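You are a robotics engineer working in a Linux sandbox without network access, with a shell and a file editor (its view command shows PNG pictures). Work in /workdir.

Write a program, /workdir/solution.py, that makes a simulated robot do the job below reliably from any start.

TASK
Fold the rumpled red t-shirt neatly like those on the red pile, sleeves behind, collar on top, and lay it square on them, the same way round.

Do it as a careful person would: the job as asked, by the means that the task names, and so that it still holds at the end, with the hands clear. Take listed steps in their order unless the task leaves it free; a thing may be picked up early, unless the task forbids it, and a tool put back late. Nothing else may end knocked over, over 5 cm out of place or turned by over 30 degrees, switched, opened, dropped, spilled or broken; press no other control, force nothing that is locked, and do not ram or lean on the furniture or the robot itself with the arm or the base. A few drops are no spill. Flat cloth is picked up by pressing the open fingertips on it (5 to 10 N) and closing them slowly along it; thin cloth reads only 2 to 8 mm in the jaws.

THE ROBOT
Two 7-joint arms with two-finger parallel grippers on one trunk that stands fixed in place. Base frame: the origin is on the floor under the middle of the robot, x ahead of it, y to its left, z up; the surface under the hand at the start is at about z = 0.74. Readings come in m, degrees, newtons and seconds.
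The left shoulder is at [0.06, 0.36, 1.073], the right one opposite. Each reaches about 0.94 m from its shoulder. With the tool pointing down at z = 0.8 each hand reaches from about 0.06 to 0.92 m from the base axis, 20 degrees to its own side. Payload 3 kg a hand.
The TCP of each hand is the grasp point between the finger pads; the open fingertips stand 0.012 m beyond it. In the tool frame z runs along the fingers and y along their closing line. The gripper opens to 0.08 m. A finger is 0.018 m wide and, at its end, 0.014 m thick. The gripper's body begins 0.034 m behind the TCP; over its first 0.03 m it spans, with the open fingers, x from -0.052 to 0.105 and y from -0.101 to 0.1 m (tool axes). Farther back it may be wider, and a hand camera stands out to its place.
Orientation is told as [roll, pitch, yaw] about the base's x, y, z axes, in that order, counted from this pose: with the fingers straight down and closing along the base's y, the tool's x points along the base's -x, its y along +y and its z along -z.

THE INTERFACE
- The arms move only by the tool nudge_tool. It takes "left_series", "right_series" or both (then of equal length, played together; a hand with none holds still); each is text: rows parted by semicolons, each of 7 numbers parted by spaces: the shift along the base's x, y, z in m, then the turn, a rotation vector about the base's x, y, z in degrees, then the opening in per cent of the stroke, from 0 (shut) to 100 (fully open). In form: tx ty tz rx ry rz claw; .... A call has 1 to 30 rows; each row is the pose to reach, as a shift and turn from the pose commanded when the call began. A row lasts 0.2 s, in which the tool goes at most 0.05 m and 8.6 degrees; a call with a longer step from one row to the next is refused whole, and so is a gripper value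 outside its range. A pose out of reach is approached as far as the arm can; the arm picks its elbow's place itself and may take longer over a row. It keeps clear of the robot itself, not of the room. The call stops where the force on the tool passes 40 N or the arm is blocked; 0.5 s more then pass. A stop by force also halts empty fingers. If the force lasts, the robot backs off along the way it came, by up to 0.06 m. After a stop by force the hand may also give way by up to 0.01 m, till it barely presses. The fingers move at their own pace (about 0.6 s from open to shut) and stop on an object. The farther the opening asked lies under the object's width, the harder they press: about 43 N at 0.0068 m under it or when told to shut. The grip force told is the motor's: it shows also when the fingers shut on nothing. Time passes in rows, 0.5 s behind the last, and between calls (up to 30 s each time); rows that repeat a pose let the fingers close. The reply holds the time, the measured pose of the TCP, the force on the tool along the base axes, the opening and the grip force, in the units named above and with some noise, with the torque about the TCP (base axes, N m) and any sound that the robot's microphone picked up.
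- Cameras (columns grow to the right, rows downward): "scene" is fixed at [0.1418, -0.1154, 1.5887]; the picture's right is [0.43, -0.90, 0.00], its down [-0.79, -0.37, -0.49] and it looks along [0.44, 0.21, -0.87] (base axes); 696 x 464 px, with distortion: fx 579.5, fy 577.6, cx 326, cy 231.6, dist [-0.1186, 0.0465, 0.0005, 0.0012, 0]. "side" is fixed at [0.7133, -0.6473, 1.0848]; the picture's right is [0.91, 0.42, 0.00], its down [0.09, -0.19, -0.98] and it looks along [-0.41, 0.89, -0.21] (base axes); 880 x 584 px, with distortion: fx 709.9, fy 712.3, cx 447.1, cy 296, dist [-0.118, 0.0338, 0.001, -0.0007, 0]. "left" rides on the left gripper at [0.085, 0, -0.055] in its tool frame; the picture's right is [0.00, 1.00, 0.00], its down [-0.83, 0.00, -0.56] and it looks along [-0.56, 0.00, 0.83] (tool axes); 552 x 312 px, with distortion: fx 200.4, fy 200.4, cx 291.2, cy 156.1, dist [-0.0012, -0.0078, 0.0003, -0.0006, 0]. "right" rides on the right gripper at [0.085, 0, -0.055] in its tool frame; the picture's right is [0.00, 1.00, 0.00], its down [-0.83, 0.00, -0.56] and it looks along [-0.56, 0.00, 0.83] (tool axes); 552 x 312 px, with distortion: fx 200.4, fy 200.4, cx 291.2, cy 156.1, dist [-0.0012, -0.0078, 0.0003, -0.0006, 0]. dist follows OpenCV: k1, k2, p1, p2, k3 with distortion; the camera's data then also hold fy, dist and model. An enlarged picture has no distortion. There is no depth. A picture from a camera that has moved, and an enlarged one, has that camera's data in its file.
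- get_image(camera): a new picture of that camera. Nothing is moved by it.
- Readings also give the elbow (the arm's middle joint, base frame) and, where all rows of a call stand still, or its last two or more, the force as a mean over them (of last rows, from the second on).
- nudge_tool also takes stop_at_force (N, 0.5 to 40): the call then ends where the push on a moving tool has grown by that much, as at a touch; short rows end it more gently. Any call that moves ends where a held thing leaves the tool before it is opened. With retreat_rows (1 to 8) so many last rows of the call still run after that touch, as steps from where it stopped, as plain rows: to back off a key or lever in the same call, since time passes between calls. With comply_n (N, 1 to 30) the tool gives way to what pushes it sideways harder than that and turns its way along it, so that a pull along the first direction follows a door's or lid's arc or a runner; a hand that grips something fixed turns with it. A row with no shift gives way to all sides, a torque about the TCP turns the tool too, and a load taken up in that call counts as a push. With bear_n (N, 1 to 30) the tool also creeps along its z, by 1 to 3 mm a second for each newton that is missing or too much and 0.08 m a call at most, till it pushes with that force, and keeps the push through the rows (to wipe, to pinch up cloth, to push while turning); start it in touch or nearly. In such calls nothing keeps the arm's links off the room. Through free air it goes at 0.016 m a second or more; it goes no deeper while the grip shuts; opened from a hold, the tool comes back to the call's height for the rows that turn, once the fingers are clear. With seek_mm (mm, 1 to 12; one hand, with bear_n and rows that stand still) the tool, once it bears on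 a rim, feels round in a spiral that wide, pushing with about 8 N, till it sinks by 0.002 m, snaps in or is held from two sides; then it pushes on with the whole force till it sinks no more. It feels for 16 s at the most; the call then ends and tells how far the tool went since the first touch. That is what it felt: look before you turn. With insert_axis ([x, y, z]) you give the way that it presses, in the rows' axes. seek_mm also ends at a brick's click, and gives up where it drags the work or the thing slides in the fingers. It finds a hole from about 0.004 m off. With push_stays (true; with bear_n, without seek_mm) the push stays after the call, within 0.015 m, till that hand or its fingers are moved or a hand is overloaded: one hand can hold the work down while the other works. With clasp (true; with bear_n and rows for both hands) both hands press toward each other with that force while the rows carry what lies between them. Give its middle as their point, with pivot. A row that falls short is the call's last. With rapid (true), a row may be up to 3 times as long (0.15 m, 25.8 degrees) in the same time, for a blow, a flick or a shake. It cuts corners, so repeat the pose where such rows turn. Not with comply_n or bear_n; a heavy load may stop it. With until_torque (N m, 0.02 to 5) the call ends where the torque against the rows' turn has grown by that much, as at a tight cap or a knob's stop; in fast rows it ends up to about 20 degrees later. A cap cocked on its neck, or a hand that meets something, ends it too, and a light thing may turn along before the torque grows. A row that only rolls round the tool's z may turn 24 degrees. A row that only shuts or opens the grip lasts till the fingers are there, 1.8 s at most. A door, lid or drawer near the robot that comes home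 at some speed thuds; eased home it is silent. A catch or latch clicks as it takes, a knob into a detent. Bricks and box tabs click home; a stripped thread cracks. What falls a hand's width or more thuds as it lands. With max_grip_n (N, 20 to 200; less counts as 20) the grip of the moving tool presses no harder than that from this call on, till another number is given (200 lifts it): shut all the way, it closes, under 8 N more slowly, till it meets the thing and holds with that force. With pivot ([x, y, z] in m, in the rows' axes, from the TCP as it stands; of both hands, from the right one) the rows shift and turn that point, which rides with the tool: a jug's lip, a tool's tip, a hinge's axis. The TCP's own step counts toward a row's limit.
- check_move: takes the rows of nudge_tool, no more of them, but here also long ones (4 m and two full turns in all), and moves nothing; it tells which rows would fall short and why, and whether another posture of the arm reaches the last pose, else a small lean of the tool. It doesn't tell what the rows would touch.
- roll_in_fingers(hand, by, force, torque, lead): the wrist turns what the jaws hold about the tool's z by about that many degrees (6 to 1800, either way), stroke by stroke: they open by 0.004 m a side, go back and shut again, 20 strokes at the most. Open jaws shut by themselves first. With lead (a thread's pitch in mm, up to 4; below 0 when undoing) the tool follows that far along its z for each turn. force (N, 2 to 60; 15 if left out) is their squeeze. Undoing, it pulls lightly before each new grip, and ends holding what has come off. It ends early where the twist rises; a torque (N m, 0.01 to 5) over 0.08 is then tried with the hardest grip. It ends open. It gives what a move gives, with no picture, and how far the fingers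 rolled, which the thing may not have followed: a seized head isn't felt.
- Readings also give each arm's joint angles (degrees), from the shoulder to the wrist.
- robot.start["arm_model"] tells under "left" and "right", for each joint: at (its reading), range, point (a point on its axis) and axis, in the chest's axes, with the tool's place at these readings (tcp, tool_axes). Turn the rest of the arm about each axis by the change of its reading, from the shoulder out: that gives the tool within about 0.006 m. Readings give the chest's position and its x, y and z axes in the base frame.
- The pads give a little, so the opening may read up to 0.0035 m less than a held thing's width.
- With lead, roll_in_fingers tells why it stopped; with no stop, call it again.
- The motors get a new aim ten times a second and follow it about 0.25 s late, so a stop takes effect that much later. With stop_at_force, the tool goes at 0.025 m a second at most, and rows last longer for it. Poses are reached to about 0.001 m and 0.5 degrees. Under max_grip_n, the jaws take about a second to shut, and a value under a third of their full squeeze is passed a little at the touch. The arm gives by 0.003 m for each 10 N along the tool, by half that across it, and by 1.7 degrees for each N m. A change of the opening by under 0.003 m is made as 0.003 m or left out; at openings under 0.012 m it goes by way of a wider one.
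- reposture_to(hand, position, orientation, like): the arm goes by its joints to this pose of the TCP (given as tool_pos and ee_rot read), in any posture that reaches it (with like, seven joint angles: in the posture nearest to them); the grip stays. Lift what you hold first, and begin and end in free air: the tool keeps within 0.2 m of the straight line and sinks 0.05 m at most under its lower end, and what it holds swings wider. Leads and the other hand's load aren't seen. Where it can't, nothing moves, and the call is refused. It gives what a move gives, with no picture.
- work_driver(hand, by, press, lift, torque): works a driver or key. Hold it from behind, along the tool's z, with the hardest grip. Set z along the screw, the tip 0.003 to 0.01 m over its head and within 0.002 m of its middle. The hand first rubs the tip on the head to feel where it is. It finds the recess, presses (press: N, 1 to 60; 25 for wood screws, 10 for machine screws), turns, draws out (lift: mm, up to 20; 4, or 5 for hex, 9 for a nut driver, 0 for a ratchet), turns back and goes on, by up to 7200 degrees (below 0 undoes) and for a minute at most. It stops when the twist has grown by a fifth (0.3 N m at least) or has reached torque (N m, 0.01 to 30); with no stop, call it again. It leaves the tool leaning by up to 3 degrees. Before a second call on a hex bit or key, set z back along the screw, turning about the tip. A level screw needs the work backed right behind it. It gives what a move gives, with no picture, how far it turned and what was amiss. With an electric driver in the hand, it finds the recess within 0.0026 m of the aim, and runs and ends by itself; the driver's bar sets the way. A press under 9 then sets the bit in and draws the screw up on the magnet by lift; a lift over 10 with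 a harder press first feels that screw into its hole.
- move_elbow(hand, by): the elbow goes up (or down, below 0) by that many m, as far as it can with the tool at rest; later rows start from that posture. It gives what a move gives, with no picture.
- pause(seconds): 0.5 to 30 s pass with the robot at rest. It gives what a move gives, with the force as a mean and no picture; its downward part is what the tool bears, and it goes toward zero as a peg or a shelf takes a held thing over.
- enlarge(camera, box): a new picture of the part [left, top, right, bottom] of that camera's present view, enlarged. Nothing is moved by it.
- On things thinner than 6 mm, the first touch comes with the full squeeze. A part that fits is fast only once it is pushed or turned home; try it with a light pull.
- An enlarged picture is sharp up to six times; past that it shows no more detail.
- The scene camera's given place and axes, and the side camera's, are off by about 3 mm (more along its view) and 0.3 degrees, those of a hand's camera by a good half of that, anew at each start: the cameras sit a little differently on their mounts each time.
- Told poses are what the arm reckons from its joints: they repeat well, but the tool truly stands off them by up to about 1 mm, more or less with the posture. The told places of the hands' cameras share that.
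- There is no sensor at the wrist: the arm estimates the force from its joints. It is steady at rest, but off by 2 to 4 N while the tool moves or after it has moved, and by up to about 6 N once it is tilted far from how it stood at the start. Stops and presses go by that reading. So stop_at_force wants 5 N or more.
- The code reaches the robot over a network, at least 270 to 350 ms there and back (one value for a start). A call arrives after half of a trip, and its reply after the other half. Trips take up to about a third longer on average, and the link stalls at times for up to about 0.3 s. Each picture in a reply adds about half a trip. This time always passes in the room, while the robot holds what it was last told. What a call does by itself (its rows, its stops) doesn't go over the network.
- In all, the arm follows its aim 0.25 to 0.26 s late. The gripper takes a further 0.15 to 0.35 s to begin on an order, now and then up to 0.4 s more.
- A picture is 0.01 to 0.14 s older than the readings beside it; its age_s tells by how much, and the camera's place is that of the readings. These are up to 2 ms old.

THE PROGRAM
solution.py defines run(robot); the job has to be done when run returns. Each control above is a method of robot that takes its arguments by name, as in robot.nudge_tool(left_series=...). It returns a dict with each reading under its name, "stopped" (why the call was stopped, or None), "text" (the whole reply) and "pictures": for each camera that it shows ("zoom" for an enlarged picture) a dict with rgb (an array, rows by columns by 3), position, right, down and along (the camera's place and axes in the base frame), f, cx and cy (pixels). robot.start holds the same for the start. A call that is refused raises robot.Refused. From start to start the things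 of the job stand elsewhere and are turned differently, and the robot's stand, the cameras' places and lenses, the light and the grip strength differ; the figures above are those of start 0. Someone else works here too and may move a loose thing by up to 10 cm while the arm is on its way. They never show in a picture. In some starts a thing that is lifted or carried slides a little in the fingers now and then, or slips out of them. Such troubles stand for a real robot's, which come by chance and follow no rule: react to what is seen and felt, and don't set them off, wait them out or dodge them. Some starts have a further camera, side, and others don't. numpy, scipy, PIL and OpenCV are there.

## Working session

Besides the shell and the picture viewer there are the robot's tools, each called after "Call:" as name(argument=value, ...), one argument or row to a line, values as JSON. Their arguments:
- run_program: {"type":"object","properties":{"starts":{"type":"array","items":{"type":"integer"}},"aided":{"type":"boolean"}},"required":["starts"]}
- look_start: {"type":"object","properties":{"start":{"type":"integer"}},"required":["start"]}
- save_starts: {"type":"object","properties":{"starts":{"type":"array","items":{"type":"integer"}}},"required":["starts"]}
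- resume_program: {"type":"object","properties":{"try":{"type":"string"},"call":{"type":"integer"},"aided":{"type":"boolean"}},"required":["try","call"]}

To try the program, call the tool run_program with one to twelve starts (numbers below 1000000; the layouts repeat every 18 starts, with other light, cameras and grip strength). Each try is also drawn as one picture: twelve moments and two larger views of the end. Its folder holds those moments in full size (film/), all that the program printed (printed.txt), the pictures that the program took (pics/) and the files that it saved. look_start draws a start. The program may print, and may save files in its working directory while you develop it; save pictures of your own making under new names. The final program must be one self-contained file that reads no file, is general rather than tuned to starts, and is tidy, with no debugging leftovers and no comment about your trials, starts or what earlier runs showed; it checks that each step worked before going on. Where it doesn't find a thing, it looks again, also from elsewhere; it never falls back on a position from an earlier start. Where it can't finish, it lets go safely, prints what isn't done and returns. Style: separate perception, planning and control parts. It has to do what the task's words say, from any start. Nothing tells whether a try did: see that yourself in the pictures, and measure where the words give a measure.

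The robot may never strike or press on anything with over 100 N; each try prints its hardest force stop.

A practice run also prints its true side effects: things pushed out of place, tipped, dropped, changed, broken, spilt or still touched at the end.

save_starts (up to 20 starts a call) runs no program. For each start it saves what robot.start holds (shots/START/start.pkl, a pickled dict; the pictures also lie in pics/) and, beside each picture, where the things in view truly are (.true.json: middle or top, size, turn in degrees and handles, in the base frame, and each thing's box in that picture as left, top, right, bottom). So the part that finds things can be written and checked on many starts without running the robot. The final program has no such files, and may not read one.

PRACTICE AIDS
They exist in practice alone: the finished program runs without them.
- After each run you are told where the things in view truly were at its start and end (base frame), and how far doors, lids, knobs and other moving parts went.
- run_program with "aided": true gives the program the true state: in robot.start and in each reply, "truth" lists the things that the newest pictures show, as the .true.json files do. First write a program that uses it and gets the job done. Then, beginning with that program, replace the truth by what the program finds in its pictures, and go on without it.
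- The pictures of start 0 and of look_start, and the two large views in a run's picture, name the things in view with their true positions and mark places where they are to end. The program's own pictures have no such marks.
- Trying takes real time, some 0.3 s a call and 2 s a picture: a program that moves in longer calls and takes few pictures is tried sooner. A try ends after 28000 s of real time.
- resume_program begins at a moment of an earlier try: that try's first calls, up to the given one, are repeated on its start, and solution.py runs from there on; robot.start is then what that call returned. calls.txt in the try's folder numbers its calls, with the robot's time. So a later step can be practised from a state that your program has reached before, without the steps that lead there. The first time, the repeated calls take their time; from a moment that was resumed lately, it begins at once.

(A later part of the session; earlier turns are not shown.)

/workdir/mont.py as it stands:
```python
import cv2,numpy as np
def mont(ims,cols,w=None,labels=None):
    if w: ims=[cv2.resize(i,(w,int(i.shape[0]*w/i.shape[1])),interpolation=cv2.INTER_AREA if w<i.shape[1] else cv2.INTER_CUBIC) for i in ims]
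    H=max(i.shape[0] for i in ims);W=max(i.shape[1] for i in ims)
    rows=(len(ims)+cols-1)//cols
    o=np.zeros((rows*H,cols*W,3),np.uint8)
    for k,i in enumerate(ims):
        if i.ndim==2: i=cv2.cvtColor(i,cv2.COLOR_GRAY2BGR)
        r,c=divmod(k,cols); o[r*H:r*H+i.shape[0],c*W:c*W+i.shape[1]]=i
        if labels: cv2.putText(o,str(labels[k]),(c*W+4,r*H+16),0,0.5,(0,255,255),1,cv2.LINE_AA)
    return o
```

```bash
cd /workdir && cat src/c_plan.py
```

```text
# ---------------------------------------------------------------------------------------------------------------------
# Planning
# ---------------------------------------------------------------------------------------------------------------------

# A pose is an array: the place of the TCP, the yaw, the fingers' lean as a level vector, and the opening in per cent.
PLACE, HEIGHT, YAW, LEAN, OPENING = slice(0, 3), 2, 3, slice(4, 6), 6

TOUCH = 0.018           # height of the TCP from which a pinch starts to press
BITE = 0.006            # a pinch closes this far inside the cloth's edge
TIP = 0.024             # the cloth that a pinch takes into the jaws
PINCH_OPENING = 42
CAMERA = np.array([-0.085, 0, 0.055])       # from the TCP of an upright hand with no yaw
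SIDE_BY_SIDE = {"left": -90, "right": 90}   # yaws at which the hands close along x, cameras apart
ROBOT_SHOULDER = {hand: np.array([0.06, 0.36 * SIDE[hand], 1.073]) for hand in HANDS}
LOW_REACH, HIGH_REACH, INNER_REACH = 0.85, 0.915, 0.36

# The shirt is folded with its collar near on the left, so that neither arm has to reach over the other hand.
FOLDING_ANGLE = 150

# A two-handed or one-handed move with cloth: where each hand pinches, its path, and the heading it leaves along.
Move = namedtuple("Move", "pinches paths onward")


def pose(point, z, yaw, opening=0, lean=(0, 0)):
    return np.array([point[0], point[1], z, yaw, lean[0], lean[1], opening], float)


def changed(start, shift=(0, 0), rise=0, opening=None):
    end = start + np.r_[shift, rise, 0, 0, 0, 0]
    if opening is not None:
        end[OPENING] = opening
    return end


def rotation(target):
    lean_x, lean_y = target[LEAN]
    return Rotation.from_rotvec([lean_y, -lean_x, 0], degrees=True) * Rotation.from_euler("z", target[YAW], degrees=True)


def bearing(hand, point):
    return heading(point[:2] - ROBOT_SHOULDER[hand][:2])


def reach_margin(hand, target):
    """How far the wrist stays from both ends of the arm's reach; negative beyond them."""
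    back = rotation(target).apply([0, 0, 1])
    flange = target[PLACE] + 0.207 * back - ROBOT_SHOULDER[hand]
    wrist = np.hypot(flange @ back, np.linalg.norm(np.cross(flange, back)) - 0.088)
    return min(0.702 - wrist, wrist - 0.245)


def clears_table(target):
    """Whether the gripper's body and camera stay above the table."""
    body = rotation(target).apply([(x, y, 0.034) for x in (-0.105, 0.052) for y in (-0.1, 0.1)])
    return target[HEIGHT] + body[:, 2].min() > TABLE_Z + 0.01


def posture(hand, target):
    """Joint angles with the elbow straight above the arm, where it keeps clear of the room."""
    direction = bearing(hand, target)
    return [-SIDE[hand] * direction, 15, 0, 120, 0, 45, SIDE[hand] * (target[YAW] - direction)]


def leaned(hand, target, toward, wish=0, least=-15, most=25):
    """The pose with its fingers leaning along a heading, as near to the wished angle as reach allows."""
    options = [pose(target, target[HEIGHT], target[YAW], target[OPENING], angle * unit(toward))
               for angle in sorted(np.arange(least, most + 1, 2.5), key=lambda a: abs(a - wish))]
    return max(options, key=lambda option: (clears_table(option), min(reach_margin(hand, option), 0)))


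def reachable(hand, target, most=30):
    return leaned(hand, target, bearing(hand, target), most=most)


def closing_yaw(hand, point, line, near):
    """The yaw within the wrist's range at which the fingers close along a line, nearest to a given yaw."""
    yaws = wrap(line - 90) + np.arange(-360, 361, 180)
    wrist = SIDE[hand] * (yaws - bearing(hand, point))
    return min(yaws[(wrist > -198) & (wrist < 105)], key=lambda yaw: abs(yaw - near))


def pinch_pose(hand, point, line, near_yaw, wish=0, z=TABLE_Z):
    """A pinch that closes along a line. The hand leans only about that line, so that both fingertips touch; at the
    end of its reach it also turns the line."""
    options = []
    for turn in (0, 15, -15, 30, -30, 45, -45):
        yaw = closing_yaw(hand, point, line + turn, near_yaw)
        camera_inward = abs(wrap(yaw - bearing(hand, point))) < 90
        options.append(leaned(hand, pose(point, z + TOUCH, yaw, PINCH_OPENING), yaw + 180 * (not camera_inward),
                              wish, most=15 if camera_inward else 25))
    return max(options, key=lambda option: min(reach_margin(hand, option), 0))


def pair_pinches(points, lines):
    """Pinches for both hands that will be side by side once their line is turned along y. A hand that has the other
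    arm reaching past it leans back."""
    turn = wrap(90 - heading(points["left"] - points["right"]))
    return {hand: pinch_pose(hand, points[hand], lines[hand], SIDE_BY_SIDE[hand] - turn,
                             15 if -SIDE[hand] * turn > 40 else 0) for hand in HANDS}


def viewpoint(hand, point, height):
    """A pose from which the hand's camera looks down on a point, past the open fingers."""
    target = pose((0, 0), 0, SIDE_BY_SIDE[hand], 100, (0, 15 * SIDE[hand]))
    target[PLACE] = at(point + (0, 0.06 * SIDE[hand]), TABLE_Z + height) - rotation(target).apply(CAMERA)
    target[0] = max(target[0], 0.36)
    while reach_margin(hand, target) < 0 and target[0] > 0.36:
        target[0] -= 0.01
    return target


def parking(hand):
    return pose((0.42, 0.32 * SIDE[hand]), 1.16, SIDE_BY_SIDE[hand], 100)


def best_frame(site, angles, footprint, reaches):
    """Where a footprint lies clear on the table with some of its points (hand, point, limit) in reach. The first of
    the angles is preferred."""
    origins = np.stack(np.meshgrid(np.arange(0.2, 0.9, 0.005), np.arange(-0.4, 0.4, 0.005)), axis=-1).reshape(-1, 2)
    options = []
    for angle in angles:
        turned = Frame(0, angle)
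        low, high = origins + turned.world(footprint).min(axis=0), origins + turned.world(footprint).max(axis=0)
        clearance = np.minimum(low[:, 1] - site.right, site.left - high[:, 1])
        cost = (np.maximum(site.near + 0.015 - low[:, 0], 0) + 2 * np.maximum(0.03 - clearance, 0)
                + 0.1 * np.maximum(0.07 - clearance, 0) + 0.0003 * abs(angle - angles[0]))
        for hand, point, limit in reaches:
            way = np.linalg.norm(origins + turned.world(point) - ROBOT_SHOULDER[hand][:2], axis=1)
            cost += 3 * np.maximum(way - limit, 0) + 3 * np.maximum(INNER_REACH - way, 0) + 0.02 * way ** 4
        cost += np.maximum(0.28 - low[:, 0], 0)
        options.append((cost.min(), Frame(origins[cost.argmin()], angle)))
    return min(options, key=lambda option: option[0])[1]


def lay_profile(drop):
    """Way gone and height over the surface for a hand that lays down what hangs from it."""
    return [(0, drop + 0.045), (0, drop + 0.005), (0.035, drop - 0.055), (drop - 0.068, 0.06), (drop + 0.01, 0.022)]


def lay_pose(hand, point, height, turn):
    return reachable(hand, pose(point, TABLE_Z + height, SIDE_BY_SIDE[hand] + turn), most=30 if height < 0.1 else 65)


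def plan_side_hang(cuff, hem, site):
    """Hangs the shirt by a cuff and a hem corner and lays it out away from the robot."""
    cuff_hand = "left" if cuff.point[1] > hem.point[1] else "right"
    hem_hand, side = OTHER[cuff_hand], SIDE[cuff_hand]
    pinches = pair_pinches({cuff_hand: cuff.point + 0.011 * unit(cuff.along) + BITE * unit(cuff.inward),
                            hem_hand: hem.point + 0.008 * unit(hem.along) + 0.009 * unit(hem.inward)},
                           {cuff_hand: cuff.inward, hem_hand: hem.along})
    profile = lay_profile(0.425)
    travel = profile[-1][0]
    footprint = np.array([(-0.035, 0), (0.11, 0), (0.28, 0.07), (0.47, 0.01), (0.38, -0.30), (0.11, -0.24)]) * (1, side)
    frame = best_frame(site, side * np.array([20, 10, 0]), footprint,
                       [(cuff_hand, (0, 0), HIGH_REACH), (cuff_hand, footprint[3], LOW_REACH - 0.02),
                        (hem_hand, footprint[4], LOW_REACH - 0.02), (hem_hand, footprint[1], LOW_REACH)])
    paths = {cuff_hand: [lay_pose(cuff_hand, frame.world((way, 0)), height, frame.angle) for way, height in profile],
             hem_hand: [lay_pose(hem_hand, frame.world((way - 0.09 * way / travel, -0.288 * side)),
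                                 height - 0.05 * (1 - way / travel), frame.angle) for way, height in profile]}
    return Move(pinches, paths, frame.angle)


def plan_shoulder_hang(shirt, frame, face_down, site):
    """Hangs the shirt by its shoulders and lays it face down, where it is to be folded if its hands' sides allow."""
    toward_robot = abs(wrap(frame.angle - (180 if face_down else 0))) < 110
    left_side = -1 if toward_robot == face_down else 1
    edges = {hand: shirt.edge_near(frame.world(SHOULDER * (1, left_side * SIDE[hand]))) for hand in HANDS}
    points = {hand: edge.point - BITE * unit(edge.outward) for hand, edge in edges.items()}
    pinches = pair_pinches(points, {hand: edge.outward for hand, edge in edges.items()})
    across = distance(*points.values()) / 2 + 0.004
    footprint = [(along, side * out) for side in (1, -1) for along, out in
                 [(0, 0.05), SHOULDER, (-0.11, 0.21), (-LENGTH, HALF_WIDTH)]]
    goal = best_frame(site, [FOLDING_ANGLE], footprint,
                      [("left", (-LENGTH, -across), HIGH_REACH), ("right", (-LENGTH + 0.05, -HALF_WIDTH), LOW_REACH),
                       ("left", (-0.12, 0.2), LOW_REACH), ("right", (0, across), LOW_REACH)])
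    profile = lay_profile(0.345)
    first, sense = (-LENGTH - 0.022, 1) if toward_robot else (0.01, -1)
    paths = {hand: [lay_pose(hand, goal.world((first + sense * way, -SIDE[hand] * across)), height, goal.angle - 180)
                    for way, height in profile] for hand in HANDS}
    return Move(pinches, paths, goal.angle + 180 * (not toward_robot))


def arc(hand, start, point, height, rise):
    """Poses that carry a pinched edge over a fold to a point."""
    poses = []
    for angle in np.linspace(0, np.pi, 9)[1:]:
        step = (1 - np.cos(angle)) / 2 * (at(point, TABLE_Z + height) - start[PLACE])
        target = changed(start, step[:2], step[2] + rise * np.sin(angle), 0)
        poses.append(target if reach_margin(hand, target) >= 0 else reachable(hand, target))
    return poses


P = dict(side_rise=0.72, side_z=0.026, side_extra=0.0, side_brush=0.01, side_open=25, half_rise=0.75, half_z=0.026,
         half_brush=0.01, half_open=15)


def plan_side_fold(shirt, frame, side, half_width):
    """Folds one side over the back, by its sleeve and its hem corner."""
    local = frame.local(shirt.outline) * (1, side)
    sleeve = local[(local[:, 0] > -0.17) & (local[:, 0] < -0.105)]
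    corner = frame.world((-LENGTH, side * HALF_WIDTH))
    up = np.clip(0.014 + 1.5 * (distance(corner, ROBOT_SHOULDER["right"][:2]) - LOW_REACH), 0.014, 0.07)
    hem = frame.local(shirt.edge_near(frame.world((-LENGTH + up, side * (HALF_WIDTH + 0.01)))).point) * (1, side)
    pinches, paths = {}, {}
    for hand, (along, across), near_yaw, wish in (("left", sleeve[sleeve[:, 1].argmax()], frame.angle - 360, 25),
                                                  ("right", hem, frame.angle, 0)):
        flap = across - half_width
        pinches[hand] = pinch_pose(hand, frame.world((along, side * (across - BITE))), frame.angle + 90, near_yaw, wish)
        goal = frame.world((along, side * (half_width - flap + TIP - P['side_extra'])))
        paths[hand] = arc(hand, pinches[hand], goal, P['side_z'], P['side_rise'] * (flap - 0.012))
    return Move(pinches, paths, frame.angle - 90 * side)


def plan_half_fold(strip, frame, length):
    """Folds the collar end over the hem, by the shoulders. A strip whose hem is out of reach is drawn nearer first."""
    local = frame.local(strip.outline)
    top = local[(local[:, 0] > -0.08) & (local[:, 0] < -0.035), 1]
    draw = max(0, distance(frame.world((-0.34, -0.07)), ROBOT_SHOULDER["left"][:2]) - 0.78)
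    pinches, paths = {}, {}
    for hand in HANDS:
        side = -SIDE[hand]
        corner = frame.world((-0.015, side * max(np.max(side * top) - 0.016, 0.06)))
        along, across = frame.local(strip.edge_near(corner).point)
        pinches[hand] = pinch_pose(hand, frame.world((along - BITE, across)), frame.angle,
                                   SIDE_BY_SIDE[hand] + frame.angle - 180)
        drawn = changed(pinches[hand], draw * unit(frame.angle), 0.004, 0)
        goal = frame.world((draw - 2 * length - along + TIP, across))
        paths[hand] = [drawn] + arc(hand, drawn, goal, P['half_z'], P['half_rise'] * (length - 0.03))
    return Move(pinches, paths, frame.angle + 180)
```

```bash
cd /workdir && cat src/d_ctl.py src/e_job.py
```

```text
# ---------------------------------------------------------------------------------------------------------------------
# Control
# ---------------------------------------------------------------------------------------------------------------------

class Trouble(Exception):
    """A step didn't work; the job lets go, looks and goes on from what it sees."""


class Arms:
    """Moves the hands through absolute poses and takes pictures."""
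    ROW_WAY, ROW_TURN, CALL_ROWS = 0.047, 8.3, 30

    def __init__(self, robot):
        self.robot, self.readings = robot, robot.start
        self.yaw = {hand: -60 * SIDE[hand] for hand in HANDS}
        self.opening = {hand: min(100, self.gap(hand) / 0.0008) * (self.gap(hand) > 0.009) for hand in HANDS}

    def gap(self, hand):
        return self.readings[hand + "_finger_gap"]

    def holds(self, hand):
        return self.opening[hand] == 0 and self.gap(hand) > 0.0007

    def pose(self, hand):
        turned = Rotation.from_euler("xyz", self.readings[hand + "_ee_rot"], degrees=True)
        fingers = turned.apply([0, 0, -1])
        lean = np.degrees(np.arccos(np.clip(-fingers[2], -1, 1))) * unit(heading(fingers))
        now = pose(self.readings[hand + "_tool_pos"], self.readings[hand + "_tool_pos"][2], 0, self.opening[hand], lean)
        yaw = heading((rotation(now).inv() * turned).apply([1, 0, 0]))
        now[YAW] = self.yaw[hand] + wrap(yaw - self.yaw[hand])
        return now

    @staticmethod
    def series(start, rows):
        back = rotation(start).inv()
        return ";".join("%.4f %.4f %.4f %.2f %.2f %.2f %.1f" % (
            *(row - start)[PLACE], *(rotation(row) * back).as_rotvec(degrees=True), row[OPENING]) for row in rows)

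    def play(self, rows, **options):
        """Runs rows of poses; raises Trouble where they are stopped or fall short."""
        for first in range(0, len(next(iter(rows.values()))), self.CALL_ROWS):
            part = {hand: poses[first:first + self.CALL_ROWS] for hand, poses in rows.items()}
            texts = {hand + "_series": self.series(rows[hand][first - 1] if first else self.pose(hand), poses)
                     for hand, poses in part.items()}
            try:
                self.readings = self.robot.nudge_tool(**texts, **options)
            except self.robot.Refused as refusal:
                raise Trouble(f"a move was refused: {refusal}") from refusal
            for hand, poses in part.items():
                self.yaw[hand], self.opening[hand] = poses[-1][YAW], poses[-1][OPENING]
            if self.readings["stopped"]:
                raise Trouble(f"a move was stopped: {self.readings['stopped']}")
            if "out of reach" in self.readings["text"]:
                raise Trouble("a move fell short")

    def move(self, paths, way=ROW_WAY, settle=0, **options):
        """Takes the hands together through equally many poses, by straight lines."""
        rows = {hand: [self.pose(hand)] for hand in paths}
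        for targets in zip(*paths.values()):
            steps = [target - rows[hand][-1] for hand, target in zip(paths, targets)]
            count = int(max(max(np.linalg.norm(step[PLACE]) / way,
                                (abs(step[YAW]) + np.linalg.norm(step[LEAN])) / self.ROW_TURN) for step in steps)) + 1
            for hand, target in zip(paths, targets):
                rows[hand].extend(np.linspace(rows[hand][-1], target, count + 1)[1:])
        self.play({hand: poses[1:] + poses[-1:] * settle for hand, poses in rows.items()}, **options)

    def go(self, hand, target):
        """Takes a hand through free air to a pose, with its elbow up."""
        if np.abs(self.pose(hand) - target)[:OPENING] @ [1, 1, 1, 0.001, 0.001, 0.001] > 0.008:
            try:
                self.readings = self.robot.reposture_to(
                    hand=hand, position=target[PLACE].tolist(), like=[float(q) for q in posture(hand, target)],
                    orientation=rotation(target).as_euler("xyz", degrees=True).tolist())
            except self.robot.Refused as refusal:
                raise Trouble(f"the {hand} arm finds no way: {refusal}") from refusal
            self.yaw[hand] = target[YAW]
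            if self.readings["stopped"]:
                raise Trouble(f"a move was stopped: {self.readings['stopped']}")

    def open(self, hands, opening):
        rows = {hand: [changed(self.pose(hand), opening=opening)] for hand in hands if self.opening[hand] != opening}
        if rows:
            self.play(rows)

    def pinch(self, poses):
        """Presses the open fingertips on the cloth and closes them."""
        self.open(poses, PINCH_OPENING)
        self.move({hand: [target] for hand, target in poses.items()}, way=0.035)
        self.play({hand: [self.pose(hand)] * 2 + [changed(self.pose(hand), opening=0)] for hand in poses}, bear_n=7)
        self.check_hold(poses)

    def check_hold(self, hands):
        for hand in hands:
            if not self.holds(hand):
                raise Trouble(f"the {hand} hand holds no cloth")

    def carry(self, paths, **options):
        self.move(paths, **options)
        self.check_hold(paths)

    def release(self, hands, onward, brush, opening):
        """Opens the fingers, strokes the freed edge flat along a heading, and lifts the hands off."""
        paths = {}
        for hand in hands:
            opened = changed(self.pose(hand), opening=opening)
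            paths[hand] = [opened] + [target if reach_margin(hand, target) >= 0 else reachable(hand, target)
                                      for target in (changed(opened, brush * unit(onward), rise) for rise in (0, 0.09))]
        self.move(paths, way=0.02)

    def picture(self, camera):
        return self.robot.get_image(camera=camera)["pictures"][camera]

    def close_up(self, camera, picture, points):
        """An enlarged picture of the part of a camera's view that holds the points."""
        pixels, size = project(picture, points), np.array(picture["rgb"].shape[1::-1])
        low, high = np.clip(pixels.min(axis=0), 0, size - 20), np.clip(pixels.max(axis=0), 20, size)
        return self.robot.enlarge(camera=camera, box=[int(k) for k in (*low, *high)])["pictures"]["zoom"]


# ---------------------------------------------------------------------------------------------------------------------
# The job
# ---------------------------------------------------------------------------------------------------------------------

PILE_Z = TABLE_Z + 0.04


class Job:
    def __init__(self, robot):
        self.arms = Arms(robot)
        self.shirt_at, self.pile_at = np.array([0.55, -0.03]), None
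        self.site = self.pile = None

    # Looking

    def aim(self, hand, point, height):
        self.arms.go(OTHER[hand], parking(OTHER[hand]))
        self.arms.go(hand, viewpoint(hand, point, height))
        self.arms.open([hand], 100)

    def detail(self, hand, picture, garment, z):
        """The garment again, from an enlarged picture."""
        low, high = garment.outline.min(axis=0) - 0.03, garment.outline.max(axis=0) + 0.03
        box = np.array([(x, y, z) for x in (low[0], high[0]) for y in (low[1], high[1])])
        view = TopView([self.arms.close_up(hand, picture, box), picture], z, low, high)
        return max(view.garments(), key=lambda g: g.area, default=None)

    def look(self, z=TABLE_Z + 0.005):
        for _ in range(3):
            aimed = self.shirt_at
            self.aim("right", aimed, 0.53)
            pictures = [self.arms.picture("right"), self.arms.picture("left")]
            view = TopView(pictures, z, (0.15, -0.7), (1.1, 0.7), 0.0025)
            garments = view.garments()
            if len(garments) < 2:
                continue
            if self.pile_at is None:
                pile = max(garments, key=lambda g: g.print_area())
            else:
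                pile = min(garments, key=lambda g: distance(g.centre, self.pile_at))
            shirt = max((g for g in garments if g is not pile), key=lambda g: g.area)
            self.shirt_at, self.pile_at = shirt.centre, pile.centre
            self.site = (self.site or find_site(view, shirt, pile))._replace(left=pile.outline[:, 1].min())
            if distance(shirt.centre, aimed) < 0.09:
                return self.detail("right", pictures[0], shirt, z)
        raise Trouble("the shirt isn't found")

    def look_at_pile(self, z=PILE_Z - 0.005):
        self.aim("left", self.pile_at - (0, 0.05), 0.45)
        picture = self.arms.picture("left")
        view = TopView([picture], z, self.pile_at - 0.28, self.pile_at + 0.28, 0.002)
        pile = min(view.garments(), key=lambda g: distance(g.centre, self.pile_at))
        self.pile_at = pile.centre
        return measure_packet(self.detail("left", picture, pile, z))

    # Steps

    def take(self, pinches):
        for hand in sorted(pinches, reverse=True):
            self.arms.go(hand, changed(pinches[hand], rise=0.09))
        self.arms.pinch(pinches)

    def hang_and_lay(self, move):
        arms, paths = self.arms, move.paths
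        self.take(move.pinches)
        inward = (paths["right"][0] - paths["left"][0])[:2] * 0.055
        arms.carry({hand: [changed(arms.pose(hand), rise=0.11), changed(paths[hand][0], SIDE[hand] * inward)]
                    for hand in HANDS})
        arms.carry({hand: paths[hand][:1] for hand in HANDS}, way=0.008, settle=3)
        arms.carry({hand: paths[hand][1:] for hand in HANDS}, way=0.03)
        self.shirt_at = np.mean([path[k][:2] for path in paths.values() for k in (0, -1)], axis=0)
        arms.release(HANDS, move.onward, 0.03, 15)

    def fold(self, move, brush, opening):
        self.take(move.pinches)
        self.arms.carry(move.paths, way=0.03)
        self.arms.release(HANDS, move.onward, brush, opening)

    def flatten(self):
        for _ in range(5):
            shirt = self.look()
            face_down = shirt.print_area() < 0.0002
            frame = find_flat(shirt)
            if frame and face_down and abs(wrap(frame.angle - FOLDING_ANGLE)) < 15:
                return shirt, frame
            frame = find_neck(shirt)
            if frame:
                self.hang_and_lay(plan_shoulder_hang(shirt, frame, face_down, self.site))
            else:
                self.hang_and_lay(plan_side_hang(*find_cuff_and_hem(shirt), self.site))
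        raise Trouble("the shirt doesn't lie flat")

    def run(self):
        self.look()
        self.pile = self.look_at_pile()
        shirt, frame = self.flatten()
        self.fold(plan_side_fold(shirt, frame, 1, 0.083), P['side_brush'], P['side_open'])
        shirt = self.look()
        frame, _ = shirt.fit([NECK_EDGE[:-2], [(-LENGTH, 0.05), (-LENGTH, -HALF_WIDTH)], SIDE_EDGE[-1]], [frame])
        self.fold(plan_side_fold(shirt, frame, -1, 0.083), P['side_brush'], P['side_open'])
        shirt = self.look()
        frame, _ = shirt.fit([NECK_EDGE[1:-1], [(-LENGTH, 0.07), (-LENGTH, -0.07)]], [frame])
        self.fold(plan_half_fold(shirt, frame, 0.19), P['half_brush'], P['half_open'])
        self.shirt_at = frame.world((-0.75 * LENGTH, 0))
        self.packet = measure_packet(self.look(TABLE_Z + 0.012))


def run(robot):
    Job(robot).run()
```

```bash
cd /workdir && cat dev/dbg.py dev/which.py dev/x18.py dev/x19.py; cat vv.py fake.py; ls runs runs/018* | head -60
```

```text
# ---- development wrapper ----
import time as _time, traceback as _tb, inspect as _insp
_T0=_time.time()
def log(*a):
    with open('log.txt','a') as f: print(*a,file=f)
def _fmt(v):
    if isinstance(v,np.ndarray): return '('+' '.join('%.3f'%x for x in v.ravel()[:8])+')'
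    if isinstance(v,(float,np.floating)): return '%.4f'%v if abs(v)<1 else '%.1f'%v
    if isinstance(v,dict): return '{'+', '.join('%s:%s'%(k[0],_fmt(x)) for k,x in v.items())+'}'
    if isinstance(v,(tuple,list)): return type(v).__name__[0]+'['+' '.join(_fmt(x) for x in v)+']'
    if isinstance(v,Garment): return 'G(%s a%.3f p%.1f)'%(_fmt(v.centre),v.area,v.print_area()*1e4)
    return str(v)[:30]
_play=Arms.play
def _lplay(s,rows,**o):
    tag='/'.join([f.function for f in _insp.stack()[1:4] if f.function not in('move','w','carry')][:2])
    try: _play(s,rows,**o)
    finally:
        l=s.readings; f=lambda v,n=3:' '.join('%.*f'%(n,x) for x in v)
        log('[%s] t=%.1f real=%.0f %s'%(tag,l['time_s'],_time.time()-_T0,l['stopped'] or ''))
        for h in HANDS:
            if h in rows: log('   ',h[0],f(l[h+'_tool_pos']),'|',f(s.pose(h)[3:6],0),'| F',f(l[h+'_wrist_force'],0),'| gap %.1f'%(l[h+'_finger_gap']*1e3),'| el',f(l[h+'_elbow'],2),'| q',f(l[h+'_joint angles'],0))
        extra=[x for x in l['text'].split('\n') if not x.startswith(('left_','right_','time_s','chest','left joints','right joints','stopped in'))]
        if extra: log('    !!',extra)
Arms.play=_lplay
_go=Arms.go
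def _lgo(s,h,t):
    t0=s.readings['time_s']
    try: _go(s,h,t)
    finally:
        l=s.readings; f=lambda v,n=3:' '.join('%.*f'%(n,x) for x in v)
        if l['time_s']!=t0:
            log('[go] t=%.1f real=%.0f %s'%(l['time_s'],_time.time()-_T0,l['stopped'] or ''))
            log('   ',h[0],f(l[h+'_tool_pos']),'|',f(s.pose(h)[3:6],0),'| F',f(l[h+'_wrist_force'],0),'| gap %.1f'%(l[h+'_finger_gap']*1e3),'| el',f(l[h+'_elbow'],2),'| q',f(l[h+'_joint angles'],0))
            extra=[x for x in l['text'].split('\n') if not x.startswith(('left_','right_','time_s','chest','left joints','right joints','stopped in'))]
            if extra: log('    !!',extra)
Arms.go=_lgo
def _trace(fn):
    def w(*a,**k):
        r=fn(*a,**k); log('>',fn.__name__,_fmt(r)[:200]); return r
    return w
for _n in [n for n in list(globals()) if n.startswith(('find_','measure_','plan_','fit_'))]: globals()[_n]=_trace(globals()[_n])
_n_img=[0]
_detail=Job.detail
def _ldetail(s,*a,**k):
    g=_detail(s,*a,**k); _n_img[0]+=1
    if g is not None:
        log('> detail',_n_img[0],_fmt(g))
        np.savez_compressed('v%02d.npz'%_n_img[0],rgb=g.view.rgb.astype(np.uint8),low=g.view.low,red=g.view.red,table=g.view.table)
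    return g
Job.detail=_ldetail

_run=Job.run
def _lrun(s):
    try: _run(s)
    except Exception as e:
        log('EXC',_tb.format_exc()[-900:]); print('EXC',repr(e)[:150])
Job.run=_lrun
FP={0: (0.14, -0.12, 1.59), 1: (0.7, 0.04, 1.71), 2: (0.31, -0.19, 1.68), 3: (0.24, -0.18, 1.67), 4: (0.23, -0.13, 1.64), 5: (0.41, -0.01, 1.74), 6: (0.24, 0.2, 1.64), 7: (0.47, -0.06, 1.65), 8: (0.68, -0.0, 1.65), 9: (0.67, 0.14, 1.56), 10: (0.79, 0.1, 1.64), 11: (0.29, -0.28, 1.67), 12: (0.12, 0.36, 1.99), 13: (0.18, 0.05, 1.66), 14: (0.36, -0.17, 1.68), 15: (0.25, -0.27, 1.66), 16: (0.3, -0.21, 1.69), 17: (0.27, -0.23, 1.66)}
def which(robot):
    p=robot.start['pictures']['scene']['position']
    return min(FP,key=lambda k:np.linalg.norm(p-FP[k]))

def tr_drag(job,packet,pile,kind,hi=0.075):
    arms=job.arms
    loc={'corner':(0.014,packet.width/2-0.014),'side':(packet.length*0.45,packet.width/2-0.008)}[kind]; lead={'corner':138,'side':90}[kind]
    p0=packet.frame.world(loc); p1=pile.frame.world(loc); turn=wrap(pile.frame.angle-packet.frame.angle)
    pin=pinch_pose('left',p0,packet.frame.angle+lead,-turn/2,z=TABLE_Z+0.006)
    job.take({'left':pin})
    d=unit(pile.frame.angle+lead); via=p1-0.29*d
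    P_=lambda p,z,f:reachable('left',pose(p,TABLE_Z+z,pin[YAW]+turn*f))
    arms.carry({'left':[P_(p0,0.03,0),P_(via,0.04,1),P_(p1-(0.24 if kind=='corner' else 0.19)*d,hi,1),P_(p1-0.13*d,hi,1)]},way=0.02); arms.picture('right')
    arms.carry({'left':[P_(p1-0.03*d,hi,1),P_(p1,0.066,1)]},way=0.015); arms.picture('right')
    arms.release(['left'],pile.frame.angle+lead,0.008,25)
def tr_hang(job,packet,pile,kind):
    global PINCH_OPENING
    arms=job.arms; turn=wrap(pile.frame.angle-packet.frame.angle)
    PINCH_OPENING={'across':42,'along':70,'deep':80}[kind]
    p0=packet.frame.world(({'across':BITE,'along':0.012,'deep':0.02}[kind],0))
    pin=pinch_pose('left',p0,packet.frame.angle+(90 if kind=='along' else 0),-80-turn/2,z=TABLE_Z+0.006)
    job.take({'left':pin})
    drop=packet.length-0.02
    prof=[(0,drop+0.04),(0,drop+0.005),(0.03,drop-0.04),(drop-0.05,0.06),(drop+0.005,0.03)]
    path=[reachable('left',pose(pile.frame.world((0.02+prof[-1][0]-w,0)),PILE_Z+h,pin[YAW]+turn),50) for w,h in prof]
    up=changed(arms.pose('left'),0.08*unit(packet.frame.angle)); up[HEIGHT]=path[0][HEIGHT]
    arms.carry({'left':[up,path[0]]},way=0.025,settle=4); arms.picture('right')
    arms.carry({'left':path[1:]},way=0.02); arms.picture('right')
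    arms.release(['left'],pile.frame.angle+180,0.008,70 if kind=='along' else 40)
VAR={6:({},tr_drag,'corner'),0:(dict(side_z=0.022),tr_drag,'side'),4:(dict(side_brush=0,side_open=45),tr_drag,'corner'),3:(dict(side_rise=1.0),tr_hang,'across'),
     7:({},tr_drag,'side'),9:(dict(side_extra=0.006),tr_hang,'along'),16:(dict(side_brush=0.02,side_open=15,side_z=0.03),tr_hang,'deep'),5:(dict(side_rise=0.5),tr_drag,'corner'),
     11:(dict(side_brush=0,side_open=15),tr_drag,'side'),14:(dict(side_z=0.032),tr_hang,'along')}
def run(robot):
    p,f,k=VAR[which(robot)]; P.update(p); job=Job(robot); job.packet=None; job.run()
    if job.packet:
        try:
            pile=job.look_at_pile(); job.arms.go('right',pose((0.52,-0.25),0.95,90,100,(0,25)))
            f(job,job.packet,pile,k); job.look_at_pile(PILE_Z+0.01)
        except Exception as e: log('EXC',_tb.format_exc()[-900:]); print('EXC',repr(e)[:150])

def run(robot):
    job=Job(robot); arms=job.arms; job.shirt_at=np.array([0.49,0.0]); job.pile_at=np.array([0.49,0.35])
    strip=job.look(); frame,_=strip.fit([NECK_EDGE[1:-1],[(-LENGTH,0.06),(-LENGTH,-0.06)]],[Frame(np.array([0.35,0.08]),150)])
    m=plan_half_fold(strip,frame,0.19); p=m.pinches['left']
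    def snap(): arms.robot.enlarge(camera='left',box=[190,150,400,312])
    arms.go('right',parking('right')); arms.go('left',changed(p,rise=0.09)); arms.open(['left'],42); arms.move({'left':[p]},way=0.035); snap()
    arms.play({'left':[arms.pose('left')]*3},bear_n=7); snap()
    arms.play({'left':[changed(arms.pose('left'),opening=22)]},bear_n=7); snap()
    arms.play({'left':[changed(arms.pose('left'),opening=0)]},bear_n=7); snap()
    arms.move({'left':[changed(arms.pose('left'),rise=0.02)]}); snap()
#!/usr/bin/env python3
"""vv.py cols scale 'runs/017_start3:5-8' ... -> view/a.png ; x up, y left; grid ticks each 5 cm"""
import sys,glob,re,numpy as np,cv2
cols=int(sys.argv[1]); sc=float(sys.argv[2]); tiles=[]
for a in sys.argv[3:]:
    pat,_,rng=a.partition(':')
    for d in sorted(glob.glob(pat if pat.startswith('runs') else 'runs/'+pat+'*'),key=lambda s:[int(x) for x in re.findall(r'\d+',s)]):
        fs=sorted(glob.glob(d+'/v*.npz'))
        if rng:
            sel=[]
            for r in rng.split(','):
                if r.startswith('L'):
                    k=int(r[1:]); sel+= fs[-k:][:1] if len(fs)>=k else []
                else:
                    lo,_,hi=r.partition('-'); hi=hi or (99 if '-' in r else lo)
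                    sel+=[f for f in fs if int(lo)<=int(f[-6:-4])<=int(hi)]
            fs=sel
        for f in fs:
            z=np.load(f); rgb=z['rgb'].astype(np.float32); low=z['low']
            rgb=np.clip(rgb*(170/max(60,np.percentile(rgb[...,0],90))),0,255).astype(np.uint8)
            h,w=rgb.shape[:2]
            im=cv2.resize(rgb[::-1,::-1],None,fx=sc,fy=sc,interpolation=cv2.INTER_AREA if sc<1 else cv2.INTER_LINEAR).copy()
            for x in np.arange(np.ceil(low[0]/.05)*.05,low[0]+h/1000,.05):
                r=int((h-1-(x-low[0])*1000)*sc); cv2.line(im,(0,r),(5,r),(255,255,0)); 
                if round(x*100)%10==0: cv2.putText(im,'%.1f'%x,(6,r+4),0,.33,(255,255,0))
            for y in np.arange(np.ceil(low[1]/.05)*.05,low[1]+w/1000,.05):
                c=int((w-1-(y-low[1])*1000)*sc); cv2.line(im,(c,im.shape[0]-6),(c,im.shape[0]),(255,255,0))
                if round(y*100)%10==0: cv2.putText(im,'%.1f'%y,(c-10,im.shape[0]-8),0,.33,(255,255,0))
            cv2.putText(im,d.split('/')[-1].replace('_start',' s')+' '+f[-7:-4],(22,11),0,.4,(255,255,255))
            tiles.append(im)
rows=[tiles[i:i+cols] for i in range(0,len(tiles),cols)]
W=max(sum(t.shape[1]+2 for t in r) for r in rows); out=[]
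for r in rows:
    H=max(t.shape[0] for t in r)+2; band=np.zeros((H,W,3),np.uint8); c=0
    for t in r: band[:t.shape[0],c:c+t.shape[1]]=t; c+=t.shape[1]+2
    out.append(band)
out=np.vstack(out); cv2.imwrite('view/a.png',out[...,::-1]); print(out.shape)
import sys,json,glob,inspect,importlib
exec(open('/workdir/kin.py').read())
for f in ('d_ctl','e_job'): exec(open(f'/workdir/src/{f}.py').read())
class Fake:
    class Refused(Exception): pass
    def __init__(s,n):
        st=pickle.load(open(f'shots/{n}/start.pkl','rb')); s.q={h:np.array(st[h+'_joint angles'],float) for h in HANDS}; s.g={h:0.08 for h in HANDS}; s.start=s.read(); s.reset()
    def reset(s): s.gap=(9,'');s.ey=0;s.err=0;s.lim=(99,'');s.low=9;s.ty=0
    def read(s):
        r={'stopped':None,'text':'','time_s':0}
        for h in HANDS:
            p,R,P,_=K[h].fk(s.q[h]); r[h+'_tool_pos']=p; r[h+'_ee_rot']=Rotation.from_matrix(R@DOWN).as_euler('xyz',degrees=True); r[h+'_finger_gap']=s.g[h]; r[h+'_elbow']=P[3]; r[h+'_joint angles']=s.q[h]
        return r
    def note(s):
        s.gap=min(s.gap,gap(s.q['left'],s.q['right'])); p,R,P,_=K['left'].fk(s.q['left']); s.ey=max(s.ey,P[3][1])
        s.ty=max(s.ty,max((p+R@[x,y,-0.05])[1] for x in (-.052,.105) for y in (-.1,.1)))
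        for h in HANDS:
            m=np.minimum(s.q[h]-K[h].rng[:,0],K[h].rng[:,1]-s.q[h]); s.lim=min(s.lim,(m.min(),h[0]+str(m.argmin()+1)))
            p,R,_,_=K[h].fk(s.q[h]); s.low=min(s.low,min((p+R@[x,y,-0.034])[2] for x in (-.052,.105) for y in (-.1,.1))-TABLE_Z)
    def ik(s,h,q,p_t,R_t,like=None,n=3):
        for _ in range(n):
            p,R,J=K[h].jac(q); e=np.r_[p_t-p,Rotation.from_matrix(R_t@R.T).as_rotvec()]
            Ji=J.T@np.linalg.inv(J@J.T+3e-4*np.eye(6)); d=Ji@e
            if like is not None: d+=0.3*(np.eye(7)-np.linalg.pinv(J)@J)@np.radians(like-q)
            q=q+np.clip(np.degrees(d),-20,20)
        s.err=max(s.err,np.linalg.norm(K[h].fk(q)[0]-p_t)); return q
    def nudge_tool(s,left_series=None,right_series=None,**o):
        rows={h:np.array([[float(x) for x in r.split()] for r in t.split(';')]) for h,t in (('left',left_series),('right',right_series)) if t}
        base={h:K[h].fk(s.q[h])[:2] for h in rows}
        for h,r in rows.items():
            a=np.vstack([np.zeros(7),r]); assert len(r)<=30
            assert np.linalg.norm(np.diff(a[:,:3],axis=0),axis=1).max()<=0.05
            rr=Rotation.from_rotvec(a[:,3:6],degrees=True); assert np.degrees((rr[1:]*rr[:-1].inv()).magnitude()).max()<=8.6
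        for k in range(len(next(iter(rows.values())))):
            for h,r in rows.items():
                s.q[h]=s.ik(h,s.q[h],base[h][0]+r[k,:3],Rotation.from_rotvec(r[k,3:6],degrees=True).as_matrix()@base[h][1]); s.g[h]=max(0.0025,r[k,6]*0.0008)
            s.note()
        return s.read()
    def reposture_to(s,hand,position,orientation,like):
        q0=s.q[hand]; q1=s.ik(hand,np.array(like),np.array(position),Rotation.from_euler('xyz',orientation,degrees=True).as_matrix()@DOWN,np.array(like),30)
        for q in np.linspace(q0,q1,8): s.q[hand]=q; s.note()
        return s.read()
    def report(s,tag):
        flag=(s.gap[0]<0.185 and 'F' in s.gap[1]) or s.gap[0]<0.125 or s.ey>0.405 or s.err>0.003 or s.lim[0]<5 or s.low<0.012
        if flag or VERB: print('  %s%-7s gap %.3f %s ey %.2f ty %.2f err %.3f lim %.0f %s low %.3f'%('!' if flag else ' ',tag,*s.gap,s.ey,s.ty,s.err,*s.lim,s.low))
        s.reset()
def load_view(f):
    z=np.load(f); v=TopView.__new__(TopView); v.low=z['low']; v.cell=0.001; v.rgb=z['rgb'].astype(np.float32); v.red=z['red']; v.table=z['table']; return v
def garment(f): return max(load_view(f).garments(),key=lambda g:g.area)
def moved(g,a,b):
    import copy; g=copy.copy(g); g.outline=b.world(a.local(g.outline)); g.centre=b.world(a.local(g.centre)); g.normals=(g.normals@a.axes.T)@b.axes; g.tree=cKDTree(g.outline); return g
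X0={**{k:0.255 for k in (3,4,6,8,11,12,15)},**{k:0.305 for k in (0,1,2,5,13,14,16)},**{k:0.355 for k in (9,10,17)},7:0.455}
def layout(n):
    o={}
    for f in glob.glob(f'shots/{n}/pics/*.true.json'):
        for t in json.load(open(f))['things']:
            if not(t['name'].startswith('folded') and t['centre'][2]<0.76): o[t['name']]=t
    c=np.array(o['red t-shirt']['own_corners'])[:,:2]; t=o['folded red t-shirt']; pf=Frame(np.array(t['centre'][:2]),t['yaw']+90); pf=Frame(pf.world((-0.097,0)),pf.angle)
    pile=Packet(pf,0.192,0.172,0)
    return Frame(c[0],heading(c[1]-c[0])),pile,Site(X0[n]+0.007,max(-0.405,o['red clamp bar']['centre'][1]+0.03),pf.world([(0,-.085),(0.19,-.085)])[:,1].min())
def poly(F,pts):
    v=TopView.__new__(TopView); v.low=np.array([0.1,-0.6]); v.cell=0.001; m=np.zeros((1000,1200),np.uint8)
    cv2.fillPoly(m,[np.round((F.world(pts)-v.low)[:,::-1]*1000).astype(np.int32)],1); return Garment(v,m>0)
VERB='-v' in sys.argv
_bf=best_frame; LAST=[None]
def best_frame(*a): LAST[0]=_bf(*a); return LAST[0]
if __name__=='__main__':
    G1,G4,G5=[garment('runs/017_start3/v0%d.npz'%k) for k in (1,4,5)]; F3=layout(3)[0]; cuff,hem=find_cuff_and_hem(G1); N4=find_neck(G4); F5=find_flat(G5)
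    for n in [int(a) for a in sys.argv[1:] if a.isdigit()] or range(18):
        F,pile,site=layout(n); r=Fake(n); job=Job(r); job.site=site; job.pile=pile
        tr=lambda c:Corner(F.world(F3.local(c.point)),c.along+F.angle-F3.angle,c.inward+F.angle-F3.angle)
        job.aim('right',job.shirt_at,0.53); job.aim('left',pile.frame.world((0.1,0))-(0,0.05),0.45); job.aim('right',job.shirt_at,0.53)
        m=plan_side_hang(tr(cuff),tr(hem),site); A=LAST[0]; print(n,np.round(site,2),'lay1',A.origin.round(3),A.angle); r.report('look')
        job.hang_and_lay(m); r.report('pass1'); job.aim('right',job.shirt_at,0.53); r.report('look')
        old=Frame(np.array([0.32,0.08]),0); g=moved(G4,old,A); N=Frame(A.world(old.local(N4.origin)),N4.angle+A.angle)
        m=plan_shoulder_hang(g,N,True,site); B=LAST[0]; print('   lay2',B.origin.round(3),B.angle); job.hang_and_lay(m); r.report('pass2'); job.aim('right',job.shirt_at,0.53); r.report('look')
        g=moved(G5,F5,B)
        for side in (1,-1):
            job.fold(plan_side_fold(g,B,side,0.083),0.01,25); r.report('side%d'%side); job.aim('right',job.shirt_at,0.53); r.report('look')
        g=poly(B,[(-0.383,-0.085),(-0.022,-0.085),(0,-0.049),(-0.01,0),(0,0.049),(-0.022,0.085),(-0.383,0.085)])
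        job.fold(plan_half_fold(g,B,0.19),0.01,15); r.report('half'); job.aim('right',job.shirt_at,0.53); r.report('look')
runs:
002_start5
003_start5
004_start0
004_start1
004_start5
005_start0
005_start10
005_start13
005_start14
005_start2
005_start5
006_start0
006_start10
006_start13
006_start14
006_start2
006_start5
007_start0
007_start1
007_start13
007_start14
007_start2
007_start5
008_start9
009_start0
009_start1
009_start13
009_start14
009_start2
009_start5
010_start0
010_start1
010_start13
010_start14
010_start2
010_start5
010_start9
011_start5
012_start5
013_start0
013_start1
013_start11
013_start13
013_start14
013_start2
013_start3
013_start4
013_start5
013_start6
014_start0
014_start1
014_start11
014_start2
014_start3
014_start4
014_start6
014_start9
015_start6
016_start6
```

Call:
resume_program(
  try="018_start5",
  call=70,
)

```text
start 5: the program ran to its end; ended at 170 s after 18 calls; force stops 0; side effects: none; picture: runs/019_start5/film.png
truly, at the start (base frame, m): red t-shirt middle [0.579, 0.05, 0.756], its own corners (two of the hem, then the upper outer ends) [[0.513, -0.01, 0.742], [0.697, -0.051, 0.752], [0.663, 0.048, 0.749], [0.585, 0.162, 0.741]], the middle of its top edge [0.669, 0.019, 0.747], 36% lying open; folded red t-shirt middle [0.489, 0.354, 0.77], turned -112.0 degrees; folded red t-shirt middle [0.492, 0.356, 0.75], turned -115.0 degrees; red clamp bar middle [0.522, -0.447, 0.758], turned 0.0 degrees; bar rest middle [0.522, -0.475, 0.746], turned -90.0 degrees; cork strip middle [0.522, -0.503, 0.755], turned 0.0 degrees
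truly, at the end (base frame, m): red t-shirt middle [0.498, -0.004, 0.748], its own corners (two of the hem, then the upper outer ends) [[0.668, -0.091, 0.754], [0.652, -0.121, 0.758], [0.4, 0.002, 0.76], [0.444, 0.05, 0.761]], the middle of its top edge [0.345, 0.085, 0.742], 51% lying open; folded red t-shirt middle [0.489, 0.354, 0.77], turned -112.0 degrees; folded red t-shirt middle [0.492, 0.356, 0.75], turned -115.0 degrees; red clamp bar middle [0.522, -0.447, 0.758], turned 0.0 degrees
```

```bash
cd /workdir && ls runs/019_start5 runs/019_start5/pics; cat runs/019_start5/log.txt; cat pics.py
```

```text
runs/019_start5:
calls.txt
film
film.png
log.txt
pics
printed.txt
solution.py
v01.npz

runs/019_start5/pics:
096_right.json
096_right.png
097_left.json
097_left.png
098_zoom.json
098_zoom.png
104_zoom.json
104_zoom.png
106_zoom.json
106_zoom.png
109_zoom.json
109_zoom.png
111_zoom.json
111_zoom.png
113_zoom.json
113_zoom.png
[go] t=146.6 real=449 
    r 0.490 0.008 1.194 | 90 0 -15 | F -0 -1 -0 | gap 79.8 | el 0.14 -0.27 1.38 | q 55 8 -12 89 -9 93 -46
[open/aim] t=147.6 real=450 
    r 0.490 0.008 1.194 | 90 -0 -15 | F -0 -0 -0 | gap 79.8 | el 0.14 -0.27 1.38 | q 55 8 -12 89 -9 94 -46
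> find_site S[0.3125 -0.2400 0.2501]
> detail 1 G((0.510 -0.012) a0.058 p0.0)
> plan_half_fold M[{l:(0.399 0.133 0.758 -122.041 -0.000 -0.000 42.000), r:(0.328 0.019 0.758 57.959 0.000 0.000 42.000)} {l:l[(0.399 0.133 0.762 -122.041 0.000 0.000 0.000) (0.410 0.126 0.808 -122.041 0.000 0.000 0.0
[go] t=151.9 real=457 
    r 0.420 -0.320 1.160 | 90 0 0 | F -1 -0 2 | gap 79.8 | el -0.06 -0.38 1.38 | q 7 -36 -1 140 -0 76 -83
[go] t=154.2 real=459 
    l 0.399 0.132 0.848 | -122 -0 0 | F -1 2 1 | gap 20.1 | el 0.15 0.30 1.38 | q 29 4 5 155 -1 22 -88
[open/run] t=155.7 real=460 
    l 0.399 0.132 0.848 | -122 -0 -0 | F 0 2 0 | gap 33.9 | el 0.15 0.30 1.38 | q 29 4 5 155 -1 22 -88
[run/<module>] t=157.1 real=463 
    l 0.400 0.132 0.759 | -122 0 0 | F 0 2 2 | gap 33.9 | el 0.22 0.26 1.34 | q 33 22 0 152 -2 7 -87
[run/<module>] t=159.0 real=471 
    l 0.400 0.133 0.756 | -122 0 -0 | F -0 1 6 | gap 33.9 | el 0.22 0.25 1.33 | q 33 22 0 152 -2 6 -87
[run/<module>] t=161.0 real=479 
    l 0.401 0.133 0.756 | -122 0 -0 | F -1 -1 6 | gap 15.9 | el 0.22 0.25 1.33 | q 32 22 1 152 -2 6 -87
[run/<module>] t=167.3 real=507 
    l 0.402 0.132 0.756 | -122 0 0 | F 2 -0 7 | gap 0.9 | el 0.22 0.25 1.33 | q 33 22 0 151 -2 6 -86
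[run/<module>] t=168.9 real=514 
    l 0.400 0.133 0.772 | -122 0 0 | F 0 0 -2 | gap 0.3 | el 0.21 0.26 1.35 | q 33 19 0 152 -2 9 -86
import sys,glob,os
from mont import *
# usage: pics.py run[_startN] cols w [filter...]
runs=sorted(glob.glob('runs/'+(sys.argv[1] if '_' in sys.argv[1] else '%03d_*'%int(sys.argv[1]))))
cols=int(sys.argv[2]) if len(sys.argv)>2 else 3
w=int(sys.argv[3]) if len(sys.argv)>3 else 620
F=[]
for run in runs:
    f=[x for x in sorted(glob.glob(run+'/pics/*.png')) if not os.path.basename(x).startswith('000')]
    for k in sys.argv[4:]:
        if ':' in k:
            a,b=k.split(':'); f=f[int(a) if a else None:int(b) if b else None]
        else: f=[x for x in f if any(q in os.path.basename(x) for q in k.split(','))]
    F+=f
cv2.imwrite('view/a.png',mont([cv2.imread(x) for x in F],cols,w,[x.split('/')[1]+' '+os.path.basename(x) for x in F]))
print(len(F))
```

```bash
cd /workdir && python3 pics.py 019_start5 3 500 zoom
```

```text
6
```

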